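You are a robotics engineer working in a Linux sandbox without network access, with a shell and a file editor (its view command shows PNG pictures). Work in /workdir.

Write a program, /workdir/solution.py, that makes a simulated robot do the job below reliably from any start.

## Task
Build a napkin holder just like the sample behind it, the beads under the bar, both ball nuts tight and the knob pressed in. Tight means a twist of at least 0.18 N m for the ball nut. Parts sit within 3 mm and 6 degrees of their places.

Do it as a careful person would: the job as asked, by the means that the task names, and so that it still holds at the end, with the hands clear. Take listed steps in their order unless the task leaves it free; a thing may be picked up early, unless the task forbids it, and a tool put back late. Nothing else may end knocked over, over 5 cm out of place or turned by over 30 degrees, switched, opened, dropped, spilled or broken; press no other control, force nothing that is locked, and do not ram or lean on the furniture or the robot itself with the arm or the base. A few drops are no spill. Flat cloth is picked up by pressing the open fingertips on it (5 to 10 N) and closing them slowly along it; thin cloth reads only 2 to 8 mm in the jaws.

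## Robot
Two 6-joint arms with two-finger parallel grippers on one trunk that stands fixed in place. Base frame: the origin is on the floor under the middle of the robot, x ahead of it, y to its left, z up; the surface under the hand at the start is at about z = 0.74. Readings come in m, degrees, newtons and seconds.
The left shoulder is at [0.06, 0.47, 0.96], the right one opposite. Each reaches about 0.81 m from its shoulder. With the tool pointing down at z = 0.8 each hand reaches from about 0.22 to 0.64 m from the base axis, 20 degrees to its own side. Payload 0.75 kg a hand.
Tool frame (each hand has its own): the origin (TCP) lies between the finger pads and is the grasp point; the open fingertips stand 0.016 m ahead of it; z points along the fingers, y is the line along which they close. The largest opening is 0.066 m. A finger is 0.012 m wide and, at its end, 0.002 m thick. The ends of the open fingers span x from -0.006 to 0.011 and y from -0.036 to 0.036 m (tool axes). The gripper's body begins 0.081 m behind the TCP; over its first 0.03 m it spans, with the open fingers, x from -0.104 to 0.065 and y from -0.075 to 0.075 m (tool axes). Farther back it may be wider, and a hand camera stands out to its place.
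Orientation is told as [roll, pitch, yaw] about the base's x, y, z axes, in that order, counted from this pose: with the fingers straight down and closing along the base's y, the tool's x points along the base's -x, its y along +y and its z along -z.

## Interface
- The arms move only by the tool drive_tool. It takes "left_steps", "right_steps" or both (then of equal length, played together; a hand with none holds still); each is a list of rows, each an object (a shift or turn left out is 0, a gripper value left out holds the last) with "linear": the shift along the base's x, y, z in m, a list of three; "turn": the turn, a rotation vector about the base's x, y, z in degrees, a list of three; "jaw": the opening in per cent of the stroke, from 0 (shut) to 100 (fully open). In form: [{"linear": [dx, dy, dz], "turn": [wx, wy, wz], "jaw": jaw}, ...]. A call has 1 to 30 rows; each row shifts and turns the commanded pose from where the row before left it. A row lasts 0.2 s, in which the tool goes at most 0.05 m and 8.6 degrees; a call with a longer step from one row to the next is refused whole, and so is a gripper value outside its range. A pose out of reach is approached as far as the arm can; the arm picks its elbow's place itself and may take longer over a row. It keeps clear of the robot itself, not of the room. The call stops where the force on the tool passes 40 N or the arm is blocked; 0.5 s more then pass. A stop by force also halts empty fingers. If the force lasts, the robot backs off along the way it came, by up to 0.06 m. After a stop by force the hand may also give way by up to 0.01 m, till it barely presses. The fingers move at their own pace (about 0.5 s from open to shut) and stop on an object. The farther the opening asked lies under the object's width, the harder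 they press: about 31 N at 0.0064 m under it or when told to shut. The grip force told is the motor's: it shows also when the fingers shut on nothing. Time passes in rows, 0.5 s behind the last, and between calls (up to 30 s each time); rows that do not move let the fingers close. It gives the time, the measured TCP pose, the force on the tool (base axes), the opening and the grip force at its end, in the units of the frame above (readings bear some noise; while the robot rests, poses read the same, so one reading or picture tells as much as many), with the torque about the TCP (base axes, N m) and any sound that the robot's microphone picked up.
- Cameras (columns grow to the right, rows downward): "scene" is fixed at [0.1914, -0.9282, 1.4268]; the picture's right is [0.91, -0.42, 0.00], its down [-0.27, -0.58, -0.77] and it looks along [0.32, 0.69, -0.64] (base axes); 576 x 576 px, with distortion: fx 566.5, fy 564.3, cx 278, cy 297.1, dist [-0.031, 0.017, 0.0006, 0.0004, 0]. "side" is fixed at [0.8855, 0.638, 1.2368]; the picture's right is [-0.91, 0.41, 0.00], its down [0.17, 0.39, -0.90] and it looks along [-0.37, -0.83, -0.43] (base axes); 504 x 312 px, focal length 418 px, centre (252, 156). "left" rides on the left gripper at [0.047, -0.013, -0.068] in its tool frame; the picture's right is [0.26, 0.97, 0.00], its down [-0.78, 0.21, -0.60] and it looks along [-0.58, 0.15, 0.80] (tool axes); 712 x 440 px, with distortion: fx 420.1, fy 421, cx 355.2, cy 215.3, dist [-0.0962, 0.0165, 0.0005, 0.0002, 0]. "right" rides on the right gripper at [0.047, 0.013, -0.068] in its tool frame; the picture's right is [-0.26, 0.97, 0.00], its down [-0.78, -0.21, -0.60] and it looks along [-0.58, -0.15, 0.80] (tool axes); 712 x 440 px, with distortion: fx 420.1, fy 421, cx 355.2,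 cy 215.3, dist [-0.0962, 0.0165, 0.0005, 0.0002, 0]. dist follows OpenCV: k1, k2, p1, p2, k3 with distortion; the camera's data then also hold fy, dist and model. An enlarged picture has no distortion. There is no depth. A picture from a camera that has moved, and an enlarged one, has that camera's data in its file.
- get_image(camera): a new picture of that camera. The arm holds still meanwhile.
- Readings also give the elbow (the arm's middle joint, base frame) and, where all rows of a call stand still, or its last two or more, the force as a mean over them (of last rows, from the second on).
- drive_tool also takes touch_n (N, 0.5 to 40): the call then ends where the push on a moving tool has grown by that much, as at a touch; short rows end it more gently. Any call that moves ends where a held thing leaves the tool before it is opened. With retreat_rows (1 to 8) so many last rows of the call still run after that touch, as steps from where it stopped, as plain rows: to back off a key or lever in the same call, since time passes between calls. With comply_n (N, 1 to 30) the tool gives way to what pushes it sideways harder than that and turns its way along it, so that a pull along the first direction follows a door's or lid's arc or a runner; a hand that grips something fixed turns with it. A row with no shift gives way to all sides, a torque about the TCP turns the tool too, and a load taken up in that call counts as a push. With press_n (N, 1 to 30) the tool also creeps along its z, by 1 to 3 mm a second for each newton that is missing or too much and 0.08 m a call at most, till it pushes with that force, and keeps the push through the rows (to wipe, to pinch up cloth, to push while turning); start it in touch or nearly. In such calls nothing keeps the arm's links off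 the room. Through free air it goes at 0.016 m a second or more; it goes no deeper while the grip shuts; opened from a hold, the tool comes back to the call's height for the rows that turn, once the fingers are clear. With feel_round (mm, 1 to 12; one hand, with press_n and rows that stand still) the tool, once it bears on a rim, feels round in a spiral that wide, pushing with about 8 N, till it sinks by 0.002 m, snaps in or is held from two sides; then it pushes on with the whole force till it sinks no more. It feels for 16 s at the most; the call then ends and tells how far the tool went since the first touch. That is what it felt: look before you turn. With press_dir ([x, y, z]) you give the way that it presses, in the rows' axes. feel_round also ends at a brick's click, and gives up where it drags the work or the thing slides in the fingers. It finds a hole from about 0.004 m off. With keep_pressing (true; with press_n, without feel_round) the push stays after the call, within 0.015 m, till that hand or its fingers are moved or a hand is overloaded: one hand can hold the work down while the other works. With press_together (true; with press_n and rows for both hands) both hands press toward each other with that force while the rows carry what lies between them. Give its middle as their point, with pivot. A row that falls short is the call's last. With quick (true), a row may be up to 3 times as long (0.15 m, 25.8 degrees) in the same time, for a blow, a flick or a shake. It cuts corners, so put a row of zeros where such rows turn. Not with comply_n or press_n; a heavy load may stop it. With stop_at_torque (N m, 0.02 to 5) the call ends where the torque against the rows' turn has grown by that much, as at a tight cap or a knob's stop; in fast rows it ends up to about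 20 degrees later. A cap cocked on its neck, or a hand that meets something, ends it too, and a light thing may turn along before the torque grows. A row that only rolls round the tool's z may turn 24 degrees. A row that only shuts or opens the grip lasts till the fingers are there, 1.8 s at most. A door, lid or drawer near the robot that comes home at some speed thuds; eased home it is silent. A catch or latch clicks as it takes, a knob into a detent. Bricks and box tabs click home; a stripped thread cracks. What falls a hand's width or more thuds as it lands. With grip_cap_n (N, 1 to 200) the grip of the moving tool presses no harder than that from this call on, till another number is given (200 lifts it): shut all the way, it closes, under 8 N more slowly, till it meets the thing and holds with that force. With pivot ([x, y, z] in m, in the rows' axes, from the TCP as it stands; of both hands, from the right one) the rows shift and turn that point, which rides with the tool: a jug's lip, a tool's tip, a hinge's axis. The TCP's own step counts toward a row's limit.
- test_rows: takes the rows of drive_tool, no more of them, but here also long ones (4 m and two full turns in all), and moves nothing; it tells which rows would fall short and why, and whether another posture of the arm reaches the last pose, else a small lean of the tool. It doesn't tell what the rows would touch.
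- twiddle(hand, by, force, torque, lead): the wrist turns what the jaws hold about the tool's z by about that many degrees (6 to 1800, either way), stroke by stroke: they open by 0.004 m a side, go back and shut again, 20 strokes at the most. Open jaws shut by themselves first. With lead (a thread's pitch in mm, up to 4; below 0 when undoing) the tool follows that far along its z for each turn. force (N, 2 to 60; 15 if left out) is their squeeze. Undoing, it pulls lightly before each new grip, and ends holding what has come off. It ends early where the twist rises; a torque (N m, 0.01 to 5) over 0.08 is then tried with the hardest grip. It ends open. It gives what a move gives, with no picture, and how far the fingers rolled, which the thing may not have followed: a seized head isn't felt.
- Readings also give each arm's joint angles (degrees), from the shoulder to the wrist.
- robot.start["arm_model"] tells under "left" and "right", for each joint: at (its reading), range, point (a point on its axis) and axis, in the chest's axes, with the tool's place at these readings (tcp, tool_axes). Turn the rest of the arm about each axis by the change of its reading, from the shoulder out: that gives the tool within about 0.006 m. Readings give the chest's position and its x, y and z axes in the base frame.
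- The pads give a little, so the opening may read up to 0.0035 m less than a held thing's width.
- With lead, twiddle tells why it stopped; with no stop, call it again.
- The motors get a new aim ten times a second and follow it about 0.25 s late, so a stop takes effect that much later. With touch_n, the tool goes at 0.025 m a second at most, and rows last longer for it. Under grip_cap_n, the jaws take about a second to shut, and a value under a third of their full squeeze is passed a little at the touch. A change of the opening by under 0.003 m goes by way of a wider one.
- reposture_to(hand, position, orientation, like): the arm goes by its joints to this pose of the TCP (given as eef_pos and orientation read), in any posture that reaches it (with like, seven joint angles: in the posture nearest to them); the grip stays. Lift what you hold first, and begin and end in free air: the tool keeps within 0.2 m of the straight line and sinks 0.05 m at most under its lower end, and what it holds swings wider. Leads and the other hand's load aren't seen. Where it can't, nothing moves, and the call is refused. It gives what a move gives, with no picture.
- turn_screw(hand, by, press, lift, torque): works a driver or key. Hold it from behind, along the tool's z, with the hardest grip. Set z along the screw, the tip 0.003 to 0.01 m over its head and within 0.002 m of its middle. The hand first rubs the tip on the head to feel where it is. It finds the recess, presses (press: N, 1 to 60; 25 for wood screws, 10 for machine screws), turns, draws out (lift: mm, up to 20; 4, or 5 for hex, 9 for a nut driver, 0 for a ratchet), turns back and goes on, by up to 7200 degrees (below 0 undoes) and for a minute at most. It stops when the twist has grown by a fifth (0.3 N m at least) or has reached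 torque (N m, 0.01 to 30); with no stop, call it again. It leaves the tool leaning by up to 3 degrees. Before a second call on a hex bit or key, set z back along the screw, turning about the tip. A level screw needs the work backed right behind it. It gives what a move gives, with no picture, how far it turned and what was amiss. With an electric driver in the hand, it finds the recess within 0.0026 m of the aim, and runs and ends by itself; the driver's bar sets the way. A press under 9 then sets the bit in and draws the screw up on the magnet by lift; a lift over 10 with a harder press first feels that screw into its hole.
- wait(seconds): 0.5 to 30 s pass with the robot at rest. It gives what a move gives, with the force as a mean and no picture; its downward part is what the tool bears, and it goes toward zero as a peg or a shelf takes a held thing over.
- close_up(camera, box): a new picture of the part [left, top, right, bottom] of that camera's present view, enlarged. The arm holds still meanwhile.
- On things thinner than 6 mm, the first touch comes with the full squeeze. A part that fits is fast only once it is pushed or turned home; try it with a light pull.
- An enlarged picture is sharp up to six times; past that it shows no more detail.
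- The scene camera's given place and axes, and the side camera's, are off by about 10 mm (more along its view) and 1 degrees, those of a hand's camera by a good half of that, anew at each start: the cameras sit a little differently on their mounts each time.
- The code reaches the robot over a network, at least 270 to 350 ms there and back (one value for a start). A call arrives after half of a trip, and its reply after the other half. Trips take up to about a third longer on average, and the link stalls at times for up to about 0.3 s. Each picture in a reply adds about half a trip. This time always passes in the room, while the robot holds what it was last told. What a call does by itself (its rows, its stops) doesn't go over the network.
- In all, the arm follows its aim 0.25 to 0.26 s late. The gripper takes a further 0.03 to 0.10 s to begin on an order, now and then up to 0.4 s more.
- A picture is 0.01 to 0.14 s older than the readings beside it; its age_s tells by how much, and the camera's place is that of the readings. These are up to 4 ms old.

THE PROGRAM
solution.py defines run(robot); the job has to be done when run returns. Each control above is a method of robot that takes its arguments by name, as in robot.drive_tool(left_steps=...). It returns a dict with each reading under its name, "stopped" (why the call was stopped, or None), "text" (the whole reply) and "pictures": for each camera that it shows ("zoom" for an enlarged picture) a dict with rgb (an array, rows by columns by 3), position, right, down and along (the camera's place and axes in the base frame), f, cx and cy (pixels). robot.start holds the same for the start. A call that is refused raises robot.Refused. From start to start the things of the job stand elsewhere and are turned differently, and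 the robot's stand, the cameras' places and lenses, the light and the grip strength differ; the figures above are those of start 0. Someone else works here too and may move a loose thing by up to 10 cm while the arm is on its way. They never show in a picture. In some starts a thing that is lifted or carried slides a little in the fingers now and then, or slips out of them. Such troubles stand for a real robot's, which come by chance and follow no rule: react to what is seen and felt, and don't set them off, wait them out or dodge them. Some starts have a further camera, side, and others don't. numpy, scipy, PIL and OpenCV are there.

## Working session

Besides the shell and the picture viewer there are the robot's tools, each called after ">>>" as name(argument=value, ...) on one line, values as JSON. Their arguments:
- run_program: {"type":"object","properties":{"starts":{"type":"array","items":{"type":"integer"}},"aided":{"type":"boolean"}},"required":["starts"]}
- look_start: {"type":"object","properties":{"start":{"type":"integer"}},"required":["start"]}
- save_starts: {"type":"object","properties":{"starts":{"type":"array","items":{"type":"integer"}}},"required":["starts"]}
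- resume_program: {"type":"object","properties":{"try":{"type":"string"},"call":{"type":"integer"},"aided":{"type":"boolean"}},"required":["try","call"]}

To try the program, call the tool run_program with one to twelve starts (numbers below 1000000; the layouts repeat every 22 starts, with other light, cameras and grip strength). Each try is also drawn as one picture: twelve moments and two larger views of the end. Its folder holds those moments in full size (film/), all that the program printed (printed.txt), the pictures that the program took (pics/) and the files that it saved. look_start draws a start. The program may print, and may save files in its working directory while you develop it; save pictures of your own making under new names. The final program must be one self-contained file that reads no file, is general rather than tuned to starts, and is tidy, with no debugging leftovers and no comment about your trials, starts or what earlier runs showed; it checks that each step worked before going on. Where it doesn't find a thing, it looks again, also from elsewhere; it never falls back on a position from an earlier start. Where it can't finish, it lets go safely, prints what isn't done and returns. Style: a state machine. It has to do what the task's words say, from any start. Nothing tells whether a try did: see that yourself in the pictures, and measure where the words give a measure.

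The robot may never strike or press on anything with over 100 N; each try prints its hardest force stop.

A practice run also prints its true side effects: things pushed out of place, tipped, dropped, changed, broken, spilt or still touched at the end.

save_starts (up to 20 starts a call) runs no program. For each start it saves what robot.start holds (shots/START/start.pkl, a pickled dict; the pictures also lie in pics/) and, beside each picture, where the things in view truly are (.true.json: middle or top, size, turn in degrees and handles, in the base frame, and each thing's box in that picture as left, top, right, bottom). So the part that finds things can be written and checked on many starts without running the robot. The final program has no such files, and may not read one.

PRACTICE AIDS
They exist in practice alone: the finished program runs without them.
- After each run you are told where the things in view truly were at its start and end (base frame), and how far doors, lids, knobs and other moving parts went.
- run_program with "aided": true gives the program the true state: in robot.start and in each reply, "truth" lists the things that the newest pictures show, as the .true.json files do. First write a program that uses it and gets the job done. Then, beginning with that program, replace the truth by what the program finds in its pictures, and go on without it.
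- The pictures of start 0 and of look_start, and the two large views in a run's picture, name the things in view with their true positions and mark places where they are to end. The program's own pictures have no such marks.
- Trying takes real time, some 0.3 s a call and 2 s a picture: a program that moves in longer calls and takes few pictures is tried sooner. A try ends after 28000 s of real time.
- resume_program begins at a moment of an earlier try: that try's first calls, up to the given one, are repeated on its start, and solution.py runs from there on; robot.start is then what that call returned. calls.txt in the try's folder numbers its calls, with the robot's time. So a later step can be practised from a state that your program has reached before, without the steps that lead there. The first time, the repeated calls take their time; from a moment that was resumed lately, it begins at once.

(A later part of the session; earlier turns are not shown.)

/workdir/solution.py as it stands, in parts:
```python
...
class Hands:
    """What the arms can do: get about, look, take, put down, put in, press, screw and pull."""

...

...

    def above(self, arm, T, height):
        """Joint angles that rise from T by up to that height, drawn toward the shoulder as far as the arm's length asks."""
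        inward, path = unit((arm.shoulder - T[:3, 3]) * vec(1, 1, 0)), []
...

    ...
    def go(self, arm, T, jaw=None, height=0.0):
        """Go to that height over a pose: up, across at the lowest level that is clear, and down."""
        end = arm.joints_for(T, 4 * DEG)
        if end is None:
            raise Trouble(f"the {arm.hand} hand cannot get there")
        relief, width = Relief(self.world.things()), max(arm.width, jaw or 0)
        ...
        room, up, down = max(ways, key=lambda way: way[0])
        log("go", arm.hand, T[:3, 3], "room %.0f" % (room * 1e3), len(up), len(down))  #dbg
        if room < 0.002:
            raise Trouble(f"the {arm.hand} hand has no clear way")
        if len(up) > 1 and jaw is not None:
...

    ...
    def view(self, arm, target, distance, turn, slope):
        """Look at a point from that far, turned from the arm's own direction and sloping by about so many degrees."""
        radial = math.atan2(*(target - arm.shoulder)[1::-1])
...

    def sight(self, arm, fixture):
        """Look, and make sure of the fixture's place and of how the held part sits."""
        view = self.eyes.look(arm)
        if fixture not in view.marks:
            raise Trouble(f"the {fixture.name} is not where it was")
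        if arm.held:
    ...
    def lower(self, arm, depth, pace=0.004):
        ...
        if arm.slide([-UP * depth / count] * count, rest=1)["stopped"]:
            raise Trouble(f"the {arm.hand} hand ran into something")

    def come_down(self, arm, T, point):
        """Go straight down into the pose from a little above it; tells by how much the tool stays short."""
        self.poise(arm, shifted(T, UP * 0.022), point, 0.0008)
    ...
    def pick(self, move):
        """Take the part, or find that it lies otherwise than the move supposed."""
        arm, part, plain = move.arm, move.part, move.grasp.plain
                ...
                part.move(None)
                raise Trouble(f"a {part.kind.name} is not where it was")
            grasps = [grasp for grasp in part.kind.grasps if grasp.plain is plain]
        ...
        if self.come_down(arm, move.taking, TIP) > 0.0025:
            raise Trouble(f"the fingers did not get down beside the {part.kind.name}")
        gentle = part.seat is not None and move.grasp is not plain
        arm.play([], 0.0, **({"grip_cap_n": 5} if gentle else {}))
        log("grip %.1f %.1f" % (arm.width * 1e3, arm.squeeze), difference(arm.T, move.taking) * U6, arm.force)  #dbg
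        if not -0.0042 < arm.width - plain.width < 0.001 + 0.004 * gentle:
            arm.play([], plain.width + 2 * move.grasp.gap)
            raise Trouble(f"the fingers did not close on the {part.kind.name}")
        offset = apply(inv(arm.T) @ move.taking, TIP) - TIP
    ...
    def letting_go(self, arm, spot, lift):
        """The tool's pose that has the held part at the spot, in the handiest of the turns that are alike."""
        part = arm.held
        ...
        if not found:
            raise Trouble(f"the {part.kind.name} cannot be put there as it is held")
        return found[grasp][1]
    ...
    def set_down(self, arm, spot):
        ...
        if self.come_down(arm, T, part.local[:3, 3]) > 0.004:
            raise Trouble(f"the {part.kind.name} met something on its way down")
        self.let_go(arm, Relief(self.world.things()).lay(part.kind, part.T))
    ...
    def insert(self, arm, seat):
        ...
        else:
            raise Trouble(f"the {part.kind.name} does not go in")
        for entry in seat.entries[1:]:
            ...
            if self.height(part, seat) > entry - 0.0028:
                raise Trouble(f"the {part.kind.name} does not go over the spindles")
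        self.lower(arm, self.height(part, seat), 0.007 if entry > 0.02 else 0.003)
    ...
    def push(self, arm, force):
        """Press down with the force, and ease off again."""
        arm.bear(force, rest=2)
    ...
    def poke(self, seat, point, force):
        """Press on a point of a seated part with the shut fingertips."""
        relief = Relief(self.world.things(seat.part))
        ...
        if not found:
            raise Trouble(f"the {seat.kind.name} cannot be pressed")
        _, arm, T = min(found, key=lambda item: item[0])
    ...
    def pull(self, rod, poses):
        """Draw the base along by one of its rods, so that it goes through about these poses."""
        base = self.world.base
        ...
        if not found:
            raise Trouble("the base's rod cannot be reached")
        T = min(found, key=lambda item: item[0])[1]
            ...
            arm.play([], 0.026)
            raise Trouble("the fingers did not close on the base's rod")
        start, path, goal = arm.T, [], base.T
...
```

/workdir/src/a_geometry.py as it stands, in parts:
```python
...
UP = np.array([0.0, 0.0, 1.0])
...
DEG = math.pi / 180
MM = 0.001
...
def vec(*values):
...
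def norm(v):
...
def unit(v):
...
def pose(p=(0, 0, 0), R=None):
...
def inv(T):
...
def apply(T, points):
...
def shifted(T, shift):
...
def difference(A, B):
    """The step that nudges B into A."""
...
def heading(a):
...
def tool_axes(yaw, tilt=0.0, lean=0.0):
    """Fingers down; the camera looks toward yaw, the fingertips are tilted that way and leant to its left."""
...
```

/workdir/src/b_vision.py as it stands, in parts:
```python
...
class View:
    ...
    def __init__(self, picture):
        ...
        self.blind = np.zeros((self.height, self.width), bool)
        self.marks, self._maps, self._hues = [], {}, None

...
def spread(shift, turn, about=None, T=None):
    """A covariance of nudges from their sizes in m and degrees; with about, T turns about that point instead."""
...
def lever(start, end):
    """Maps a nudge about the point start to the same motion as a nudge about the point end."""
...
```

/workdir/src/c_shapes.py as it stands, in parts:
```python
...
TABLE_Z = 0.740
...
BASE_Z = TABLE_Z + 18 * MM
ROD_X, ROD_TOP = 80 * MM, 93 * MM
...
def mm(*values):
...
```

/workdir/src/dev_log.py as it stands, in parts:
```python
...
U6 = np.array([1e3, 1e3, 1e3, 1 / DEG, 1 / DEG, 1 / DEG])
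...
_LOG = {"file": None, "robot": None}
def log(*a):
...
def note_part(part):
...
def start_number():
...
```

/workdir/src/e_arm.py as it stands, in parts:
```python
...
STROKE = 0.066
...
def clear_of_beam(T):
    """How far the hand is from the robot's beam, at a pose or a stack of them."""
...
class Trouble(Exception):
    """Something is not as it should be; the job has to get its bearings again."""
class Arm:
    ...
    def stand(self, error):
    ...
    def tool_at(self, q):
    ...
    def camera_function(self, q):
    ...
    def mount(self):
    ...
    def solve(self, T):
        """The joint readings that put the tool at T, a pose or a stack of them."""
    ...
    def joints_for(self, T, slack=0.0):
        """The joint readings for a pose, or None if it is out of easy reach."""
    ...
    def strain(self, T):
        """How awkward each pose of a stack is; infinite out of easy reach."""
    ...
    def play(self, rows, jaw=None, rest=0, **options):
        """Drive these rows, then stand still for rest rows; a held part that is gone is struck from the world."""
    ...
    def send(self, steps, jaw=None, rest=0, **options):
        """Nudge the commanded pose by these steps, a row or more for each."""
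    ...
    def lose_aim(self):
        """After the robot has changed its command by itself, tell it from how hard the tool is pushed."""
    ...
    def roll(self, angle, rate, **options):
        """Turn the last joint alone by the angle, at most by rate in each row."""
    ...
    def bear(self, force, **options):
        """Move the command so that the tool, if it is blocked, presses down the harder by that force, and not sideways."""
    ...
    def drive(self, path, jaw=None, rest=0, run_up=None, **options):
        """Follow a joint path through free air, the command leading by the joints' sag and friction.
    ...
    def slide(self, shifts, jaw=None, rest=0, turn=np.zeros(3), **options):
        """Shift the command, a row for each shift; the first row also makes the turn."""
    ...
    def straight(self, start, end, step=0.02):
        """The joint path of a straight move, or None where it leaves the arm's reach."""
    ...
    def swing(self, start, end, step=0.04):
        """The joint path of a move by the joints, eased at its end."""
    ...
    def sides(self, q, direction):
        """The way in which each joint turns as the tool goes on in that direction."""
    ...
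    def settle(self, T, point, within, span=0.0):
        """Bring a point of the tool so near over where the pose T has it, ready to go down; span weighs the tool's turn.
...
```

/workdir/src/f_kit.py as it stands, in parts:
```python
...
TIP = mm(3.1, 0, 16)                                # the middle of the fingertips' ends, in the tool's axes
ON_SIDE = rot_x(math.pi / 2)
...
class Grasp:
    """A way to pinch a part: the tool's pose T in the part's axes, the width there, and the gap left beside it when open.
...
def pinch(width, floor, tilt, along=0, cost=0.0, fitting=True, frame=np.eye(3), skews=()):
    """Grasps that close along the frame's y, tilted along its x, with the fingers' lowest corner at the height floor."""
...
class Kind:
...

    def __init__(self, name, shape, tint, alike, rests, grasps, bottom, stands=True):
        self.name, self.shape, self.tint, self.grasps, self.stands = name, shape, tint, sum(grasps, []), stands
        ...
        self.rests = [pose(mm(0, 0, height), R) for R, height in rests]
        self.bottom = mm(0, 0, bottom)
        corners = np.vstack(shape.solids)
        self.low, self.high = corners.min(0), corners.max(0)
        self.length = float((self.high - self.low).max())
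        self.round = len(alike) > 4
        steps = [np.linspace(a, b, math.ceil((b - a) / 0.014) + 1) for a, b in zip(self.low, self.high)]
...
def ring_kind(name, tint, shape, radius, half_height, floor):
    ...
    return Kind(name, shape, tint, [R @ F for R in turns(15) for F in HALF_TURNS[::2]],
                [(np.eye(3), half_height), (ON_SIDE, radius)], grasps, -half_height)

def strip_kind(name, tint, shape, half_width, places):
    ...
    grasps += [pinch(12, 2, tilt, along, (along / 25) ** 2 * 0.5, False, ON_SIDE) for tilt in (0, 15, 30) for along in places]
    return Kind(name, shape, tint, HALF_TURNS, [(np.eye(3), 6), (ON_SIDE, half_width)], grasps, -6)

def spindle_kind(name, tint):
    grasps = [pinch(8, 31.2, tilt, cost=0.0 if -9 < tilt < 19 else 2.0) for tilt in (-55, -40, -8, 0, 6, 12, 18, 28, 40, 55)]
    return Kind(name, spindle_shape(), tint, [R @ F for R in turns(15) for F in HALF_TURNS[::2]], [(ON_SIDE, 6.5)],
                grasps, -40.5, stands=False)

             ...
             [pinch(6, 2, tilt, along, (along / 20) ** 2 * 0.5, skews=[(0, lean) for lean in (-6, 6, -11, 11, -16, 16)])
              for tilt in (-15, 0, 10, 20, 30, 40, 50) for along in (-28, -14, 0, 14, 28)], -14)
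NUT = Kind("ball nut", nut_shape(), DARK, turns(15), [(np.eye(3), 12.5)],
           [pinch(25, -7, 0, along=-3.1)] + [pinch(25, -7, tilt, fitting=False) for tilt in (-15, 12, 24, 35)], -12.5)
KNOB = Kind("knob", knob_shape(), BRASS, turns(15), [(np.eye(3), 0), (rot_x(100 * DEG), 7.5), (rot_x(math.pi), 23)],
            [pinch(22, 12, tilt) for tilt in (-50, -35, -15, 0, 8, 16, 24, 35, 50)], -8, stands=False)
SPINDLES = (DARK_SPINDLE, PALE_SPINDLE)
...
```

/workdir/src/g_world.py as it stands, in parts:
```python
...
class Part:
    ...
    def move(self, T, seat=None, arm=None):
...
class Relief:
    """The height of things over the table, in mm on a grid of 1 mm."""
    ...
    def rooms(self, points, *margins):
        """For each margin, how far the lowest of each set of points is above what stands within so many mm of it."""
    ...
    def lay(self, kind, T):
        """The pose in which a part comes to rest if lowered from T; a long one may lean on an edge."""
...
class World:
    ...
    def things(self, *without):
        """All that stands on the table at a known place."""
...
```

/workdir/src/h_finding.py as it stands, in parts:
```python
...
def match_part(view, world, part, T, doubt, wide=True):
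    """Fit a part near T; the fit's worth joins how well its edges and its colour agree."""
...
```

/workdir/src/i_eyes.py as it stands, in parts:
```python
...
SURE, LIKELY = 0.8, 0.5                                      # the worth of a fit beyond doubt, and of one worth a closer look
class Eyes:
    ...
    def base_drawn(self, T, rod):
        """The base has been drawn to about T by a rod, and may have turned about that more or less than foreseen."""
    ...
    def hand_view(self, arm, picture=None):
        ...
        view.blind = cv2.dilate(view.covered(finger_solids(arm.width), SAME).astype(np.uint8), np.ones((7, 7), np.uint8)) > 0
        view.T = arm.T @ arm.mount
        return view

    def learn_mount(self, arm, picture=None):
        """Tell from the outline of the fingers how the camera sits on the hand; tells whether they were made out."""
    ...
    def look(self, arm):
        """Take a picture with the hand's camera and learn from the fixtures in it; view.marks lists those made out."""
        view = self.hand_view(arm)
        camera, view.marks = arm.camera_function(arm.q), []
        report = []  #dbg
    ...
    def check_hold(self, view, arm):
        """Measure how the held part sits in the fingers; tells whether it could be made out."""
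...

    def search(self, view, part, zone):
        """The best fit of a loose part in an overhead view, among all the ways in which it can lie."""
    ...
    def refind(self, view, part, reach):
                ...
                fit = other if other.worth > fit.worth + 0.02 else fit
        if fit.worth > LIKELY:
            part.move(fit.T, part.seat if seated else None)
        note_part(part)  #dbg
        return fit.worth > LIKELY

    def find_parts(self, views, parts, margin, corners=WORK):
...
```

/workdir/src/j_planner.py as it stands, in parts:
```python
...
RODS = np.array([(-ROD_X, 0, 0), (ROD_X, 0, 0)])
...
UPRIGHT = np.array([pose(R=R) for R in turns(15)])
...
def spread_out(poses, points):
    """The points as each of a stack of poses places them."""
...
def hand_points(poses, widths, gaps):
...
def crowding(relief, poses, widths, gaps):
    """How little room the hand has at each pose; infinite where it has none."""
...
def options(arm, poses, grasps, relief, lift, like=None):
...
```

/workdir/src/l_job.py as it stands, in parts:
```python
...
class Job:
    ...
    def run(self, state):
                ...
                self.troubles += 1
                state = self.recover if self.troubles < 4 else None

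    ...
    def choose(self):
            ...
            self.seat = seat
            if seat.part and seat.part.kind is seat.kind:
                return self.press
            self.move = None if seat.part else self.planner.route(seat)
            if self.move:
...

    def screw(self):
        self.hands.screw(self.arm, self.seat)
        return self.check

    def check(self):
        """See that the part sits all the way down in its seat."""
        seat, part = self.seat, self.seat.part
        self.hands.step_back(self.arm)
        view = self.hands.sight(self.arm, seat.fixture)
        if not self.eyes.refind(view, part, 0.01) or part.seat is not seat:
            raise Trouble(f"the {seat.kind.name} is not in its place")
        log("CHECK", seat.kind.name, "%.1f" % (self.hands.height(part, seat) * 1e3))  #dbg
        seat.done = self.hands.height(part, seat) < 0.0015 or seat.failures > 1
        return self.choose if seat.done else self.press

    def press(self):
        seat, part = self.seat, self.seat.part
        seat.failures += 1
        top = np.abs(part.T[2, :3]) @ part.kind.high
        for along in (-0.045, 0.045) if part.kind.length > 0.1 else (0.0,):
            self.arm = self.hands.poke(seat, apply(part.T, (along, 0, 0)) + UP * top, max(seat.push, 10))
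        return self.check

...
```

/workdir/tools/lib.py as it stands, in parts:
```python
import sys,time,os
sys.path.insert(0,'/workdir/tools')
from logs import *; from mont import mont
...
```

```bash
cd /workdir; cat > src/k_hands.py <<'EOF'


# ---------------------------------------------------------------- handling

ROD_GRASPS = sum((pinch(14, floor, tilt, cost=floor / 40) for floor in (28, 55, 82) for tilt in (0, 12, 24, 36, 45)), [])
POKES = sum((pinch(0, 1.5, tilt) for tilt in (0, 10, 20, 30, 40)), [])
PROBES = [np.zeros(3)] * 2 + [radius * MM * heading((k + radius) * 2.1) for radius in (1.2, 2.0) for k in range(3)]
WOUND_BACK = 162 * DEG      # how far the last joint turns to each side in a stroke on a nut
TIGHT = 0.36                # N m at the wrist, whose own friction takes about 0.08 of it


class Hands:
    """What the arms can do: get about, look, take, put down, put in, press, screw and pull."""

    def __init__(self, world, eyes, planner):
        self.world, self.eyes, self.planner, self.arms = world, eyes, planner, planner.arms

    # getting about

    def above(self, arm, T, height):
        """Joint angles that rise from T by up to that height, drawn toward the shoulder as far as the arm's length asks."""
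        inward, path = unit((arm.shoulder - T[:3, 3]) * vec(1, 1, 0)), []
        for z in np.linspace(0, height, math.ceil(height / 0.025) + 1)[1:]:
            tries = (arm.joints_for(shifted(T, UP * z + inward * d), 4 * DEG) for d in np.arange(0, 0.1, 0.004))
            path += list(itertools.islice((q for q in tries if q is not None), 1))
        return path

    def headroom(self, arm, path, relief, width):
        poses = np.array([arm.tool_at(q) for q in path])
        points = list(hand_points(poses, width, 0.0))
        if arm.held:
            points.append(spread_out(poses @ arm.held.local, arm.held.kind.bulk))
        return min(relief.rooms(np.hstack(points), 19)[0].min(), clear_of_beam(poses).min() + 0.012)

    def go(self, arm, T, jaw=None, height=0.0):
        """Go to that height over a pose: up, across at the lowest level that is clear, and down."""
        end = arm.joints_for(T, 4 * DEG)
        if end is None:
            raise Trouble(f"the {arm.hand} hand cannot get there")
        relief, width = Relief(self.world.things()), max(arm.width, jaw or 0)
        rising = [arm.planned] + self.above(arm, arm.tool_at(arm.planned), 0.2)
        sinking = ([end] + self.above(arm, T, height))[-1:]
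        sinking += self.above(arm, arm.tool_at(sinking[0]), 0.2)
        ways = []
        for level in np.arange(TABLE_Z, 1.15, 0.02):
            up, down = (path[:1] + [q for q in path[1:] if arm.tool_at(q)[2, 3] < level] for path in (rising, sinking))
            if not ways or (len(up), len(down)) != (len(ways[-1][1]), len(ways[-1][2])):
                ways.append((self.headroom(arm, up[-1:] + arm.swing(up[-1], down[-1], 0.015), relief, width), up, down))
                if ways[-1][0] > 0.014:
                    break
        room, up, down = max(ways, key=lambda way: way[0])
        log("go", arm.hand, T[:3, 3], "room %.0f" % (room * 1e3), len(up), len(down))  #dbg
        if room < 0.002:
            raise Trouble(f"the {arm.hand} hand has no clear way")
        if len(up) > 1 and jaw is not None:
            arm.drive(up[1:])
            up = up[-1:]
        arm.drive(up[1:] + up[1:][-1:] + arm.swing(up[-1], down[-1], 0.032 if arm.held else 0.044) + down[::-1], jaw)

    def park(self, arm):
        side = math.copysign(1, arm.shoulder[1])
        T = pose(arm.shoulder + vec(0.2, side * 0.1, 0.09), tool_axes(side * 1.6))
        if norm((arm.T - T)[:3, 3]) > 0.03:
            self.go(arm, T)

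    def travel(self, arm, T, jaw=None, height=0.0):
        for other in self.arms:
            if other is not arm:
                self.park(other)
        self.go(arm, T, jaw, height)

    def view(self, arm, target, distance=0.3, turn=0, slope=20):
        """Look at a point from that far, turned from the arm's own direction and sloping by about so many degrees."""
        radial = math.atan2(*(target - arm.shoulder)[1::-1])
        ray = arm.mount[:3, :3] @ unit(vec(0, -0.2, 1))
        ways = np.array(list(itertools.product(range(-150, 151, 15), range(0, 51, 10), distance + vec(0, 0.04, 0.08))))
        axes = (tool_axes(radial + a * DEG, (b - 24) * DEG) for a, b, _ in ways)
        poses = np.array([pose(target - R @ (ray * way[2] + arm.mount[:3, 3]), R) for R, way in zip(axes, ways)])
        cost = arm.strain(poses) + (((ways - (turn, slope, distance)) / (40, 15, 0.04)) ** 2).sum(1)
        cost[poses[:, 2, 3] < 0.93] = np.inf
        if not np.isfinite(cost.min()):
            return None
        self.travel(arm, poses[cost.argmin()], None if arm.held else STROKE)
        return self.eyes.look(arm)

    def hover(self, arm, T, target, jaw):
        """Go to a pose a little over T from which the camera has the target in view, and look."""
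        poses = np.array([shifted(T, UP * up - T[:3, 2] * back) for up in (0, 0.018, 0.036, 0.06, 0.09) for back in (0, 0.02, 0.04)])
        seen = np.array([apply(inv(P @ arm.mount), target) for P in poses])
        height = poses[:, 2, 3] - T[2, 3]
        cost = (np.maximum(np.abs(np.arctan2(seen[:, 1], seen[:, 2])) / DEG - 17, 0) / 4) ** 2 + 15 * height + 9 * (height < 0.034)
        cost += arm.strain(poses) + crowding(Relief(self.world.things()), shifted(poses, -UP * 0.012), jaw, 0.0)
        self.travel(arm, poses[cost.argmin()] if np.isfinite(cost.min()) else shifted(T, UP * 0.04), jaw)
        return self.eyes.look(arm)

    def sight(self, arm, fixture):
        """Look, and make sure of the fixture's place and of how the held part sits."""
        view = self.eyes.look(arm)
        if fixture in view.missed:
            raise Trouble(f"the {fixture.name} is not where it was")
        if arm.held:
            self.eyes.check_hold(view, arm)
        return view

    def poise(self, arm, T):
        """From nearby, come to the pose, ready to go down."""
        q = arm.joints_for(T, 6 * DEG)
        if q is None:
            raise Trouble(f"the {arm.hand} hand cannot get there")
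        arm.drive(arm.swing(arm.planned, q, 0.025), run_up=arm.sides(q, -UP))

    def lower(self, arm, depth, pace=0.004):
        count = max(math.ceil(abs(depth) / pace), 1)
        if arm.slide([-UP * depth / count] * count, rest=1)["stopped"]:
            raise Trouble(f"the {arm.hand} hand ran into something")

    def descend(self, arm, point, level, pace=0.005):
        """Go down till the point of the tool is at the level or is held up; tells by how much it stays above."""
        spare, depth = 0.008, apply(arm.T, point)[2] - level
        for _ in range(4):
            if depth < 0.0008 or spare < 0:
                break
            self.lower(arm, depth, pace)
            depth = apply(arm.T, point)[2] - level
            spare -= depth
        return depth

    def come_down(self, arm, T, point, within=0.0008):
        """Go straight down into the pose from a little above it; tells by how much the tool stays short."""
        self.poise(arm, shifted(T, UP * 0.02))
        arm.settle(shifted(T, UP * 0.02), point, within)
        short = self.descend(arm, point, apply(T, point)[2])
        log("down", difference(arm.T @ pose(point), T @ pose(point)) * U6, arm.force)  #dbg
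        return short

    def step_back(self, arm, height=0.02):
        arm.drive(self.above(arm, arm.tool_at(arm.planned), height), rest=1)

    # taking and leaving

    def pick(self, move):
        """Take the part, or find that it lies otherwise than the move supposed."""
        arm, part, plain = move.arm, move.part, move.grasp.plain
        for _ in range(3):
            view = self.hover(arm, move.taking, apply(move.taking, TIP), plain.width + 2 * move.grasp.gap + 0.001)
            if not self.eyes.refind(view, part, 0.03):
                self.eyes.refuted.append((part.kind, part.T[:3, 3]))
                part.move(None)
                raise Trouble(f"a {part.kind.name} is not where it was")
            grasps = [grasp for grasp in part.kind.grasps if grasp.plain is plain]
            new = self.planner.takes(arm, part, Relief(self.world.things(part)), grasps, move.taking).get(plain)
            if not new or new.effort > move.effort + 2.5:
                return False
            change, gap = difference(new.taking, move.taking), move.grasp.gap
            move.taking, move.grasp = new.taking, new.grasp
            if norm(change[:3]) < 0.01 and norm(change[3:]) < 16 * DEG and gap == move.grasp.gap:
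                break
        part.failed.append((arm, plain))
        if self.come_down(arm, move.taking, TIP) > 0.0025:
            raise Trouble(f"the fingers did not get down beside the {part.kind.name}")
        gentle = part.seat is not None and move.grasp is not plain
        arm.play([], 0.0, **({"grip_cap_n": 5} if gentle else {}))
        log("grip %.1f %.1f" % (arm.width * 1e3, arm.squeeze), difference(arm.T, move.taking) * U6, arm.force)  #dbg
        if not -0.0042 < arm.width - plain.width < 0.001 + 0.004 * gentle:
            arm.play([], plain.width + 2 * move.grasp.gap, grip_cap_n=200)
            raise Trouble(f"the fingers did not close on the {part.kind.name}")
        offset = apply(inv(arm.T) @ move.taking, TIP) - TIP
        part.move(arm.T @ pose(offset * vec(1, 0, 1)) @ inv(plain.T), arm=arm)
        part.grasp = plain
        self.lower(arm, -0.024)
        if gentle:
            arm.play([], 0.0, grip_cap_n=200)
        arm.planned = arm.q
        part.failed.pop()
        return True

    def letting_go(self, arm, spot, lift):
        """The tool's pose that has the held part at the spot, in the handiest of the turns that are alike."""
        part = arm.held
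        grasp = Grasp(inv(part.local), part.grasp.width)
        found = options(arm, spot @ part.kind.alike, [grasp], Relief(self.world.things()), lift)
        if not found:
            raise Trouble(f"the {part.kind.name} cannot be put there as it is held")
        return found[grasp][1]

    def let_go(self, arm, T, seat=None):
        part = arm.held
        part.move(T, seat)
        arm.play([], part.grasp.width + 0.008)
        arm.planned = arm.q

    def set_down(self, arm, spot):
        part = arm.held
        self.travel(arm, self.letting_go(arm, spot, 0.022), height=0.04)
        self.eyes.check_hold(self.eyes.look(arm), arm)
        if self.come_down(arm, self.letting_go(arm, spot, 0.022), part.local[:3, 3], 0.003) > 0.004:
            raise Trouble(f"the {part.kind.name} met something on its way down")
        self.let_go(arm, Relief(self.world.things()).lay(part.kind, part.T))
        self.step_back(arm)

    # putting in

    def height(self, part, seat):
        return part.T[2, 3] - seat.T[2, 3]

    def sink(self, arm, seat, entry):
        """Push the held part gently past a height at which it has to find its way in; tells whether it did."""
        part = arm.held
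        for depth in (self.height(part, seat) - entry + 0.005, 0.005):
            self.lower(arm, depth, 0.003)
            log("sink", difference(part.T, shifted(seat.T, UP * entry))[:3] * 1e3, arm.force)  #dbg
            if self.height(part, seat) < entry - 0.003:
                return True
        return False

    def feel(self, arm, seat, entry):
        """Let the held part, which bears on a rim, feel round for its way in; tells whether it found it."""
        part = arm.held
        reply = arm.play([], press_n=6, feel_round=4, press_dir=[0, 0, -1])
        arm.lose_aim()
        log("feel", difference(part.T, shifted(seat.T, UP * entry))[:3] * 1e3, arm.force, said(reply))  #dbg
        return self.height(part, seat) < entry - 0.003

    def enter(self, arm, seat, placed):
        """Bring the held part over a seat and start it in; placed is the part's pose there, in the fixture's axes."""
        part, entry = arm.held, seat.entries[0]
        span = part.kind.high[0] * (part.kind.length > 0.06)

        def tool(offset=0.0):
            return shifted(seat.fixture.T @ placed, UP * (entry + 0.006) + offset) @ inv(part.local)
        self.travel(arm, tool(), height=0.016)
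        for offset in PROBES:
            self.sight(arm, seat.fixture)
            self.poise(arm, tool(offset))
            self.sight(arm, seat.fixture)
            arm.settle(tool(offset + dev_offset(part)), apply(part.local, inv(placed)[:3, :3] @ UP * -part.kind.depth), 0.0006, span)  #dbg
            if self.sink(arm, seat, entry) or self.feel(arm, seat, entry):
                return
            self.lower(arm, -0.02)
            arm.planned = arm.q
        raise Trouble(f"the {part.kind.name} does not go in")

    def insert(self, arm, seat):
        """Bring the held part down into a seat, as far as it goes by itself; tells its pose there in the fixture's axes."""
        part = arm.held
        placed = inv(seat.fixture.T) @ self.letting_go(arm, seat.T, seat.entries[0] + 0.005) @ part.local
        self.enter(arm, seat, placed)
        for entry in seat.entries[1:]:
            self.descend(arm, part.local[:3, 3], seat.T[2, 3] + entry + 0.004, 0.006)
            log("second", difference(part.T, shifted(seat.fixture.T @ placed, UP * entry)) * U6, arm.force)  #dbg
            swings = [] if self.sink(arm, seat, entry) else [1.2, -2.4, 3.6, -4.8, 6, -7.2, 3.6]
            while swings and self.height(part, seat) > entry - 0.003:
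                arm.send([lever(part.T[:3, 3], arm.T[:3, 3]) @ vec(0, 0, 0, 0, 0, swings.pop(0) * DEG / 4)] * 4, rest=1)
                log("wiggle", difference(part.T, shifted(seat.fixture.T @ placed, UP * entry)) * U6, arm.force)  #dbg
            if self.height(part, seat) > entry - 0.003:
                raise Trouble(f"the {part.kind.name} does not go over the spindles")
        self.descend(arm, part.local[:3, 3], seat.T[2, 3], 0.007 if seat.entries[-1] > 0.02 else 0.003)
        log("in", difference(part.T, seat.fixture.T @ placed) * U6, arm.force)  #dbg
        return placed

    def push(self, arm, force):
        """Press down with the force, and ease off again."""
        more = force - max(arm.force[2] - 3, 0)
        reply = arm.bear(more, rest=2)
        log("push", force, arm.T[:3, 3] * 1e3, arm.force)  #dbg
        if not reply["stopped"]:
            arm.bear(-force)
        log("eased", arm.T[:3, 3] * 1e3, arm.force)  #dbg

    def put_in(self, arm, seat, final):
        part = arm.held
        placed = self.insert(arm, seat)
        if final and seat.push:
            log("before", arm.T[:3, 3] * 1e3)  #dbg
            self.push(arm, seat.push)
        self.let_go(arm, shifted(seat.fixture.T @ placed, UP * max(self.height(part, seat), 0)), seat)

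    def poke(self, seat, point, force):
        """Press on a point of a seated part with the shut fingertips."""
        relief = Relief(self.world.things(seat.part))
        found = [(cost + grasp.cost, arm, T) for arm in self.arms
                 for grasp, (cost, T) in options(arm, pose(point) @ UPRIGHT, POKES, relief, 0.022).items()]
        if not found:
            raise Trouble(f"the {seat.kind.name} cannot be pressed")
        _, arm, T = min(found, key=lambda item: item[0])
        local = inv(seat.fixture.T) @ T
        if seat.fixture in self.hover(arm, T, point, 0.0).missed:
            raise Trouble(f"the {seat.fixture.name} is not where it was")
        self.come_down(arm, shifted(seat.fixture.T @ local, -UP * 0.002), TIP)
        self.push(arm, force)
        arm.planned = arm.q
        return arm

    # screwing

    def winding(self, arm, point):
        """The upright pose over a point from which the last joint has a whole stroke before it."""
        poses = np.array([pose(point, tool_axes(a * DEG)) for a in range(0, 360, 2)])
        miss = np.abs(arm.solve(poses)[:, 5] + WOUND_BACK)
        if np.isnan(miss).all():
            raise Trouble(f"the {arm.hand} hand cannot get there")
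        return poses[np.nanargmin(miss)]

    def start_nut(self, arm, seat):
        """Set the held nut on its rod and give it the first turn."""
        nut = arm.held
        R = self.winding(arm, seat.T[:3, 3] + UP * seat.entries[0])[:3, :3]
        placed = pose(seat.T[:3, 3], R @ nut.local[:3, :3])
        self.enter(arm, seat, inv(seat.fixture.T) @ placed)
        self.descend(arm, nut.local[:3, 3], seat.T[2, 3] + 0.005, 0.003)
        log("on", (nut.T - seat.T)[:3, 3] * 1e3, arm.force)  #dbg
        arm.roll(WOUND_BACK - arm.q[5], 14 * DEG)
        log("turned", (nut.T - seat.T)[:3, 3] * 1e3, arm.force)  #dbg
        self.let_go(arm, shifted(seat.T, UP * self.height(nut, seat)), seat)

    def wind_back(self, arm, seat):
        """Turn the open fingers back for a new stroke; tells how high the nut is seen to stand."""
        arm.roll(-WOUND_BACK - arm.q[5], 23.5 * DEG)
        if not self.eyes.inspect(self.sight(arm, seat.fixture), seat):
            seat.part.move(None)
            raise Trouble("the ball nut is not on its rod")
        return self.height(seat.part, seat)

    def grip_nut(self, arm, seat):
        grasp = NUT.grasps[0]
        level = seat.T[2, 3] + grasp.T[2, 3] + max(self.height(seat.part, seat) - 0.003, 0)
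        if arm.T[2, 3] > level + 0.002:
            self.descend(arm, np.zeros(3), level + 0.001)
        arm.play([], 0.0)
        if abs(arm.width - grasp.width + 0.001) > 0.0035:
            arm.play([], grasp.width + 0.008)
            raise Trouble("the fingers did not close on the ball nut")

    def stroke(self, arm, seat):
        """Give the nut a turn, the more slowly the nearer it is to its seat; tells whether it came tight."""
        self.grip_nut(arm, seat)
        tight = False
        if self.height(seat.part, seat) > 0.0024:
            arm.roll(WOUND_BACK - arm.q[5], 20 * DEG, stop_at_torque=0.12)
        else:
            arm.bear(14)
            while arm.q[5] < WOUND_BACK - 5 * DEG and not tight:
                near = abs(arm.moment[2]) > 0.15
                angle = min(WOUND_BACK - arm.q[5], (3 if near else 24) * DEG)
                arm.roll(angle, (1 if near else 4) * DEG, rest=2)
                log("  twist %.0f" % (arm.q[5] / DEG), arm.moment, arm.force, "w %.1f" % (arm.width * 1e3))  #dbg
                tight = arm.moment[2] > TIGHT
            arm.roll(-2 * DEG * tight, DEG)
            arm.bear(-14)
        arm.play([], NUT.grasps[0].width + 0.008)
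        arm.planned = arm.q
        return tight

    # moving the base

    def pull(self, rod, poses):
        """Draw the base along by one of its rods, so that it goes through about these poses."""
        base = self.world.base
        places = [apply(T, RODS[rod]) for T in [base.T] + poses]
        distance = self.planner.distances(np.array(places))
        arm = self.arms[distance.max(1).argmin()]
        offset = places[distance[self.arms.index(arm)].argmax()] - places[0]
        found = options(arm, pose(places[0]) @ UPRIGHT, ROD_GRASPS, Relief(self.world.things()), 0.03)
        found = [(cost + grasp.cost + arm.strain(shifted(T, offset)), T) for grasp, (cost, T) in found.items()]
        if not found:
            raise Trouble("the base's rod cannot be reached")
        T = min(found, key=lambda item: item[0])[1]
        self.travel(arm, T, 0.026, ROD_TOP + BASE_Z + 0.025 - apply(T, TIP)[2])
        self.sight(arm, base)
        self.come_down(arm, shifted(T, apply(base.T, RODS[rod]) - places[0]), TIP, 0.0015)
        arm.play([], 0.0)
        if not 0.002 < arm.width < 0.008:
            arm.play([], 0.026)
            raise Trouble("the fingers did not close on the base's rod")
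        start, path, goal = arm.T, [], base.T
        for a, b, after in zip(places, places[1:], poses):
            piece = arm.straight(shifted(start, a - places[0]), shifted(start, b - places[0]), 0.006)
            if piece is None:
                break
            path, goal = path + piece, after
        self.eyes.base_drawn(goal, rod)
        try:
            arm.drive(path, rest=1)
        finally:
            arm.play([], 0.026)
        return arm
EOF
python3 - <<'EOF'
import sys; sys.path.insert(0,'/workdir/tools'); from ed import *
sub('k_hands.py','''            arm.settle(tool(offset + dev_offset(part)), apply(part.local, inv(placed)[:3, :3] @ UP * -part.kind.depth), 0.0006, span)  #dbg
''','''            offset = offset + dev_offset(part)  #dbg
            arm.settle(tool(offset), apply(part.local, -placed[2, :3] * part.kind.depth), 0.0006, span)
''')
sub('f_kit.py','''    def __init__(self, name, shape, tint, alike, rests, grasps, bottom, stands=True):''','''    def __init__(self, name, shape, tint, alike, rests, grasps, stands=True):''')
sub('f_kit.py','''        self.bottom = mm(0, 0, bottom)
''','')
sub('f_kit.py','''        self.length = float((self.high - self.low).max())
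''','''        self.length, self.depth = float((self.high - self.low).max()), -self.low[2]
''')
sub('f_kit.py','grasps, -half_height)','grasps)')
sub('f_kit.py','(ON_SIDE, half_width)], grasps, -6)','(ON_SIDE, half_width)], grasps)')
sub('f_kit.py','''[(ON_SIDE, 6.5)],
                grasps, -40.5, stands=False)''','''[(ON_SIDE, 6.5)],
                grasps, stands=False)''')
sub('f_kit.py','for along in (-28, -14, 0, 14, 28)], -14)','for along in (-28, -14, 0, 14, 28)])')
sub('f_kit.py','for tilt in (-15, 12, 24, 35)], -12.5)','for tilt in (-15, 12, 24, 35)])')
sub('f_kit.py','35, 50)], -8, stands=False)','35, 50)], stands=False)')
sub('b_vision.py','self.marks, self._maps, self._hues = [], {}, None','self.marks, self.missed, self._maps, self._hues = [], [], {}, None')
sub('i_eyes.py','''learn from the fixtures in it; view.marks lists those made out."""
        view = self.hand_view(arm)
        camera, view.marks = arm.camera_function(arm.q), []''','''learn from the fixtures in it.

        view.marks lists those that were made out, view.missed those that should have been and were not."""
        view = self.hand_view(arm)
        camera = arm.camera_function(arm.q)''')
sub('i_eyes.py','''                view.T = arm.T @ arm.mount
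            report''','''                view.T = arm.T @ arm.mount
            if fixture not in view.marks and fit.count > 120:
                view.missed.append(fixture)
            report''')
sub('i_eyes.py','''    def search(self, view, part, zone):''','''    def inspect(self, view, seat):
        """Measure how high the part stands in a seat; tells whether it is there."""
        part = seat.part
        T = pose(seat.T[:3, 3] + UP * (part.T - seat.T)[2, 3], part.T[:3, :3])
        tilt = 2.5 if part.kind.length > 0.06 else 1.0
        doubt = spread((0.0005, 0.0005, 0.003), (tilt, tilt, 0.7), T[:3, 3] - UP * part.kind.depth, T)
        fit = match_part(view, self.world, part, T, doubt)
        log("inspect", part.kind.name, "%.2f %.2f/%d" % (fit.worth, fit.support, fit.count), difference(fit.T, pose(seat.T[:3, 3], T[:3, :3])) * U6)  #dbg
        if fit.worth > LIKELY:
            part.move(fit.T, seat)
        note_part(part)  #dbg
        return fit.worth > LIKELY

    def search(self, view, part, zone):''')
sub('i_eyes.py','''        if fit.worth > LIKELY:
            part.move(fit.T, part.seat if seated else None)
        note_part(part)  #dbg
        return fit.worth > LIKELY
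''','''        found = fit.worth > LIKELY and fit.count > 30
        if found:
            part.move(fit.T, part.seat if seated else None)
        note_part(part)  #dbg
        return found
''')
sub('l_job.py','''            if seat.part and seat.part.kind is seat.kind:
                return self.press
''','''            if seat.part and seat.part.kind is seat.kind:
                return self.press
''')
between('l_job.py','    def screw(self):','    def press(self):','''    def screw(self):
        """Turn the nut, stroke by stroke, down its rod until it is tight."""
        arm, seat, hands = self.arm, self.seat, self.hands
        hands.start_nut(arm, seat)
        for _ in range(16):
            height = hands.wind_back(arm, seat)
            if hands.stroke(arm, seat):
                return self.check
        raise Trouble("the ball nut does not come tight")

    def check(self):
        """See that the part sits all the way down in its seat."""
        seat, part = self.seat, self.seat.part
        self.hands.step_back(self.arm)
        if not self.eyes.inspect(self.hands.sight(self.arm, seat.fixture), seat):
            part.move(None)
            raise Trouble(f"the {seat.kind.name} is not in its place")
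        log("CHECK", seat.kind.name, "%.1f" % (self.hands.height(part, seat) * 1e3))  #dbg
        seat.done = self.hands.height(part, seat) < 0.0015 or seat.failures > 1 or part.kind is NUT
        return self.choose if seat.done else self.press

''')
sub('l_job.py','self.troubles < 4','self.troubles < 6')
EOF
cat >> src/dev_log.py <<'EOF'


def said(reply):
    return [l for l in reply["text"].split("\n") if not l.startswith(("left_", "right_", "chest", "time")) and "joints allow" not in l]


def dev_offset(part):
    return np.zeros(3)
EOF
cat > exp/d4.py <<'EOF'
def dev_offset(part):
    n = _LOG["k"] = _LOG.get("k", 0) + 1
    return 2.3 * MM * heading(n * 2.4) * (start_number() in (43, 40) and n % 2)
EOF
tools/build.sh exp/d4.py; cat tools/t_mock.py | head -60
```

```text
# runs the job on a perfect robot without pictures: finds slips of the pen, unreachable poses and missing routes
from t_plan import *
import types,io
from lib import _LOG
class Mock:
    class Refused(Exception): pass
    def __init__(s,start):
        s.start=start; s.last=dict(start); s.t=0; s.count=0; s.job=None; s.cmd={}; s.w={'left':.066,'right':.066}
    def note(s,*a): pass
    def drive_tool(s,left_steps=None,right_steps=None,**kw):
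        h='left' if left_steps else 'right'; rows=left_steps or right_steps; arm=s.job.arms[h=='right']; K=arm.kinematics
        assert 1<=len(rows)<=30
        T=s.cmd.setdefault(h,s.cmd0[h])
        for r in rows:
            st=np.r_[r.get('linear',[0,0,0]),np.array(r.get('turn',[0,0,0]))*DEG]
            assert norm(st[:3])<=.05 and (norm(st[3:])<=8.6*DEG or (norm(st[:3])==0 and norm(st[3:])<=24*DEG)),st
            T=nudged(T,st)
            if np.isnan(K.inverse(T)).any(): print('OUT OF REACH',s.count)
            if 'jaw' in r:
                w=r['jaw']/100*.066
                if w==0: w=s.object(arm)
                s.w[h]=w
        s.cmd[h]=T; aim=K.inverse(T); q=aim+arm.sag(aim); q=aim+arm.sag(q)
        s.t+=len(rows)*.2+.9; s.count+=1; _LOG['t']=s.t
        Tq=K.forward(q); a=np.zeros(7); a[[0,1,3,4,5,6]]=q/DEG*K.signs
        s.last.update({h+'_joint angles':a,h+'_eef_pos':Tq[:3,3],h+'_orientation':Rotation.from_matrix(Tq[:3,:3]@TOOL_DOWN).as_euler('xyz',degrees=True),h+'_gripper_width':s.w[h],'stopped':None,'time':s.t})
        return {k:v for k,v in s.last.items() if k.startswith(('left','right','stopped','time'))}
    def object(s,arm):
        import inspect
        names=[f.function for f in inspect.stack(0)]
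        return .005 if 'pull' in names else 0 if 'poke' in names else (arm.held.grasp.width if arm.held else s.job.move.grasp.width)-.0015
def mock(s,verbose=False):
    rb=Mock(Replay(f'014_start{s}').start); job=Job(rb); rb.job=job; W=job.world; B=job.belief; E=job.eyes
    rb.cmd0={a.hand:a.kinematics.forward(a.aim) for a in job.arms}
    B.mean,B.covariance,B.slots,parts=pickle.load(open(f'/workdir/exp/world{s}.pkl','rb'))
    W.lay_out([DARK_SPINDLE,PALE_SPINDLE,PALE_SPINDLE,DARK_SPINDLE]*2)
    for p,(T,i) in zip(W.parts,parts): p.move(T,None if i is None else W.stores[i])
    def look(arm): rb.t+=.8; return types.SimpleNamespace(marks=W.fixtures)
    def refind(v,p,r):
        if p.seat: p.move(pose(p.seat.T[:3,3],p.T[:3,:3]),p.seat)
        return True
    E.look=look; E.refind=refind; E.check_hold=lambda v,a:True; E.find_parts=lambda *a:None; E.scene_views=lambda *a:None
    def screw(arm,seat): job.hands.put_in(arm,seat,True)
    job.hands.screw=screw
    _LOG['file']=f=io.StringIO(); _LOG['robot']=rb
    globals()['note_state']=lambda job,state:log('STATE',state.__name__)
    import lib; lib.note_state=globals()['note_state']
    t=time.time()
    try: job.run(job.calibrate)
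    finally:
        txt=f.getvalue(); open(f'/tmp/mock{s}.txt','w').write(txt)
    print(s,'time %.0f calls %d cpu %.0f'%(rb.t,rb.count,time.time()-t),'moves',txt.count('MOVE'),'pulls',txt.count('PULLS'),[l for l in txt.split('\n') if 'NO ROUTE' in l or 'TROUBLE' in l])
    return job
if __name__=='__main__':
    for s in map(int,sys.argv[1:]): mock(s)
```

>>> run_program(starts=[21,40,28,13])

```text
start 21: the program ran to its end; ended at 489 s after 272 calls; force stops 0; side effects: none; picture: runs/018_start21/film.png
truly, at the start (base frame, m): holder base middle [0.429, -0.132, 0.796], turned 9.0 degrees; teal bead middle [0.307, 0.201, 0.762], turned -89.0 degrees; teal bead middle [0.309, 0.145, 0.762], turned -89.0 degrees; teal weight bar middle [0.555, -0.436, 0.76], turned 146.0 degrees; name plate middle [0.524, 0.122, 0.774], turned -89.0 degrees; dark spindle middle [0.452, 0.204, 0.786], turned -89.0 degrees; dark spindle middle [0.456, 0.036, 0.786], turned -89.0 degrees; dark spindle middle [0.383, 0.147, 0.786], turned -89.0 degrees; dark spindle middle [0.385, 0.091, 0.786], turned -89.0 degrees; pale spindle middle [0.453, 0.148, 0.786], turned -89.0 degrees; pale spindle middle [0.455, 0.092, 0.786], turned -89.0 degrees; pale spindle middle [0.382, 0.203, 0.786], turned -89.0 degrees; pale spindle middle [0.386, 0.035, 0.786], turned -89.0 degrees; top rail middle [0.434, -0.43, 0.762], turned -87.0 degrees; top rail middle [0.393, -0.579, 0.758], turned 87.0 degrees; brass collar middle [0.294, -0.196, 0.744], turned 146.0 degrees
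truly, at the end (base frame, m): holder base middle [0.427, -0.133, 0.796], turned 10.0 degrees; teal bead middle [0.506, -0.118, 0.766], turned -83.0 degrees; teal bead middle [0.348, -0.147, 0.766], turned -11.0 degrees; teal weight bar middle [0.427, -0.133, 0.778], turned -170.0 degrees; name plate middle [0.52, 0.121, 0.774], turned -88.0 degrees; dark spindle middle [0.448, 0.203, 0.786], turned -89.0 degrees; dark spindle middle [0.454, 0.035, 0.786], turned -89.0 degrees; dark spindle middle [0.379, 0.144, 0.786], turned -88.0 degrees; dark spindle middle [0.381, 0.089, 0.786], turned -88.0 degrees; pale spindle middle [0.449, 0.147, 0.786], turned -88.0 degrees; pale spindle middle [0.451, 0.091, 0.786], turned -88.0 degrees; pale spindle middle [0.378, 0.2, 0.786], turned -89.0 degrees; pale spindle middle [0.384, 0.033, 0.786], turned -88.0 degrees; top rail middle [0.434, -0.43, 0.762], turned -87.0 degrees; top rail middle [0.393, -0.579, 0.758], turned 87.0 degrees; brass collar middle [0.294, -0.196, 0.744], turned 146.0 degrees
the fingers did not get down beside the dark spindle
the fingers did not close on the dark spindle
the fingers did not close on the dark spindle
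the fingers did not close on the dark spindle
the fingers did not close on the dark spindle
the fingers did not close on the dark spindle

start 40: the program ran to its end; ended at 631 s after 311 calls; force stops 0; side effects: none; picture: runs/018_start40/film.png
truly, at the start (base frame, m): holder base middle [0.38, -0.099, 0.796], turned 5.0 degrees; teal bead middle [0.265, 0.253, 0.762], turned -78.0 degrees; teal bead middle [0.283, 0.194, 0.762], turned -90.0 degrees; teal weight bar middle [0.654, -0.444, 0.757], turned -78.0 degrees; name plate middle [0.497, 0.165, 0.774], turned -90.0 degrees; dark spindle middle [0.428, 0.249, 0.786], turned -90.0 degrees; dark spindle middle [0.427, 0.081, 0.786], turned -90.0 degrees; dark spindle middle [0.358, 0.194, 0.786], turned -90.0 degrees; dark spindle middle [0.357, 0.138, 0.786], turned -90.0 degrees; pale spindle middle [0.428, 0.193, 0.786], turned -90.0 degrees; pale spindle middle [0.427, 0.137, 0.786], turned -90.0 degrees; pale spindle middle [0.358, 0.25, 0.786], turned -90.0 degrees; pale spindle middle [0.357, 0.082, 0.786], turned -90.0 degrees; top rail middle [0.541, -0.393, 0.762], turned 88.0 degrees; top rail middle [0.456, -0.427, 0.762], turned 63.0 degrees; brass collar middle [0.547, 0.259, 0.744], turned 145.0 degrees
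truly, at the end (base frame, m): holder base middle [0.382, -0.098, 0.796], turned 5.0 degrees; teal bead middle [0.463, -0.09, 0.766], turned -100.0 degrees; teal bead middle [0.303, -0.104, 0.766], turned 143.0 degrees; teal weight bar middle [0.382, -0.097, 0.778], turned 5.0 degrees; name plate middle [0.497, 0.165, 0.774], turned -90.0 degrees; dark spindle middle [0.428, 0.25, 0.786], turned -90.0 degrees; dark spindle middle [0.427, 0.081, 0.786], turned -91.0 degrees; dark spindle middle [0.298, -0.045, 0.79], turned -131.0 degrees; dark spindle middle [0.308, -0.164, 0.79], turned 19.0 degrees; pale spindle middle [0.428, 0.194, 0.786], turned -90.0 degrees; pale spindle middle [0.427, 0.138, 0.786], turned -90.0 degrees; pale spindle middle [0.358, 0.25, 0.786], turned -90.0 degrees; pale spindle middle [0.357, 0.082, 0.786], turned -90.0 degrees; top rail middle [0.541, -0.394, 0.762], turned 88.0 degrees; top rail middle [0.456, -0.428, 0.762], turned 63.0 degrees; brass collar middle [0.547, 0.259, 0.744], turned 145.0 degrees
the fingers did not close on the dark spindle
the fingers did not close on the dark spindle
the fingers did not close on the dark spindle
the fingers did not close on the dark spindle
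the fingers did not close on the dark spindle
the fingers did not close on the dark spindle

start 28: the program ran to its end; ended at 708 s after 338 calls; force stops 0; side effects: nh bead1 on the floor; picture: runs/018_start28/film.png
truly, at the start (base frame, m): holder base middle [0.406, -0.067, 0.796], turned 84.0 degrees; teal bead middle [0.288, 0.305, 0.762], turned -123.0 degrees; teal bead middle [0.306, 0.263, 0.762], turned -90.0 degrees; teal weight bar middle [0.476, -0.314, 0.762], turned -89.0 degrees; name plate middle [0.521, 0.234, 0.774], turned -90.0 degrees; dark spindle middle [0.451, 0.318, 0.786], turned -90.0 degrees; dark spindle middle [0.451, 0.15, 0.786], turned -90.0 degrees; dark spindle middle [0.381, 0.263, 0.786], turned -90.0 degrees; dark spindle middle [0.381, 0.207, 0.786], turned -90.0 degrees; pale spindle middle [0.451, 0.262, 0.786], turned -90.0 degrees; pale spindle middle [0.451, 0.206, 0.786], turned -90.0 degrees; pale spindle middle [0.381, 0.319, 0.786], turned -90.0 degrees; pale spindle middle [0.381, 0.151, 0.786], turned -90.0 degrees; top rail middle [0.561, -0.343, 0.755], turned -55.0 degrees; top rail middle [0.349, -0.385, 0.762], turned 74.0 degrees; brass collar middle [0.538, -0.001, 0.744], turned -146.0 degrees
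truly, at the end (base frame, m): holder base middle [0.383, -0.061, 0.796], turned 101.0 degrees; teal weight bar middle [0.383, -0.061, 0.773], turned -79.0 degrees; name plate middle [0.518, 0.236, 0.774], turned -91.0 degrees; dark spindle middle [0.45, 0.32, 0.786], turned -93.0 degrees; dark spindle middle [0.446, 0.153, 0.786], turned -90.0 degrees; dark spindle middle [0.367, -0.186, 0.765], turned -161.0 degrees; dark spindle middle [0.34, -0.151, 0.79], turned 25.0 degrees; pale spindle middle [0.448, 0.265, 0.786], turned -91.0 degrees; pale spindle middle [0.369, -0.145, 0.79], turned -18.0 degrees; pale spindle middle [0.379, 0.322, 0.786], turned -91.0 degrees; pale spindle middle [0.429, -0.133, 0.79], turned -4.0 degrees; top rail middle [0.561, -0.343, 0.755], turned -55.0 degrees; top rail middle [0.349, -0.385, 0.762], turned 74.0 degrees; brass collar middle [0.398, -0.225, 0.76], turned -151.0 degrees; brass collar middle [0.538, -0.001, 0.744], turned -146.0 degrees; brass knob middle [0.271, -0.316, 0.763], turned -89.0 degrees
the bead slipped out of the fingers
the fingers did not close on the dark spindle
the fingers did not close on the dark spindle
the fingers did not close on the dark spindle
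the dark spindle slipped out of the fingers
the fingers did not close on the dark spindle

start 13: the program ran to its end; ended at 817 s after 400 calls; force stops 0; side effects: none; picture: runs/018_start13/film.png
truly, at the start (base frame, m): holder base middle [0.556, -0.032, 0.796], turned -174.0 degrees; teal bead middle [0.414, 0.318, 0.762], turned 101.0 degrees; teal bead middle [0.405, 0.247, 0.762], turned -95.0 degrees; teal weight bar middle [0.639, -0.322, 0.762], turned -32.0 degrees; name plate middle [0.617, 0.201, 0.774], turned -95.0 degrees; dark spindle middle [0.554, 0.291, 0.786], turned -95.0 degrees; dark spindle middle [0.54, 0.123, 0.786], turned -95.0 degrees; dark spindle middle [0.48, 0.241, 0.786], turned -95.0 degrees; dark spindle middle [0.475, 0.185, 0.786], turned -95.0 degrees; pale spindle middle [0.549, 0.235, 0.786], turned -95.0 degrees; pale spindle middle [0.545, 0.179, 0.786], turned -95.0 degrees; pale spindle middle [0.484, 0.296, 0.786], turned -95.0 degrees; pale spindle middle [0.47, 0.129, 0.786], turned -95.0 degrees; top rail middle [0.473, -0.241, 0.762], turned 91.0 degrees; top rail middle [0.432, -0.462, 0.762], turned -7.0 degrees; brass collar middle [0.325, 0.123, 0.744], turned 19.0 degrees
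truly, at the end (base frame, m): holder base middle [0.418, -0.122, 0.796], turned 179.0 degrees; teal bead middle [0.339, -0.121, 0.766], turned -25.0 degrees; teal bead middle [0.499, -0.123, 0.766], turned -152.0 degrees; teal weight bar middle [0.418, -0.122, 0.778], turned 0.0 degrees; name plate middle [0.615, 0.202, 0.774], turned -95.0 degrees; dark spindle middle [0.339, -0.061, 0.79], turned -136.0 degrees; dark spindle middle [0.338, -0.182, 0.79], turned -165.0 degrees; dark spindle middle [0.478, 0.242, 0.786], turned -95.0 degrees; dark spindle middle [0.473, 0.187, 0.786], turned -95.0 degrees; pale spindle middle [0.547, 0.236, 0.786], turned -95.0 degrees; pale spindle middle [0.338, -0.153, 0.79], turned 148.0 degrees; pale spindle middle [0.483, 0.298, 0.786], turned -95.0 degrees; pale spindle middle [0.468, 0.131, 0.786], turned -95.0 degrees; top rail middle [0.474, -0.275, 0.762], turned 109.0 degrees; top rail middle [0.432, -0.462, 0.762], turned -7.0 degrees; brass collar middle [0.325, 0.123, 0.744], turned 19.0 degrees
the left hand cannot get there
the fingers did not close on the dark spindle
the fingers did not close on the dark spindle
the fingers did not close on the dark spindle
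the fingers did not close on the dark spindle
the fingers did not close on the dark spindle
```

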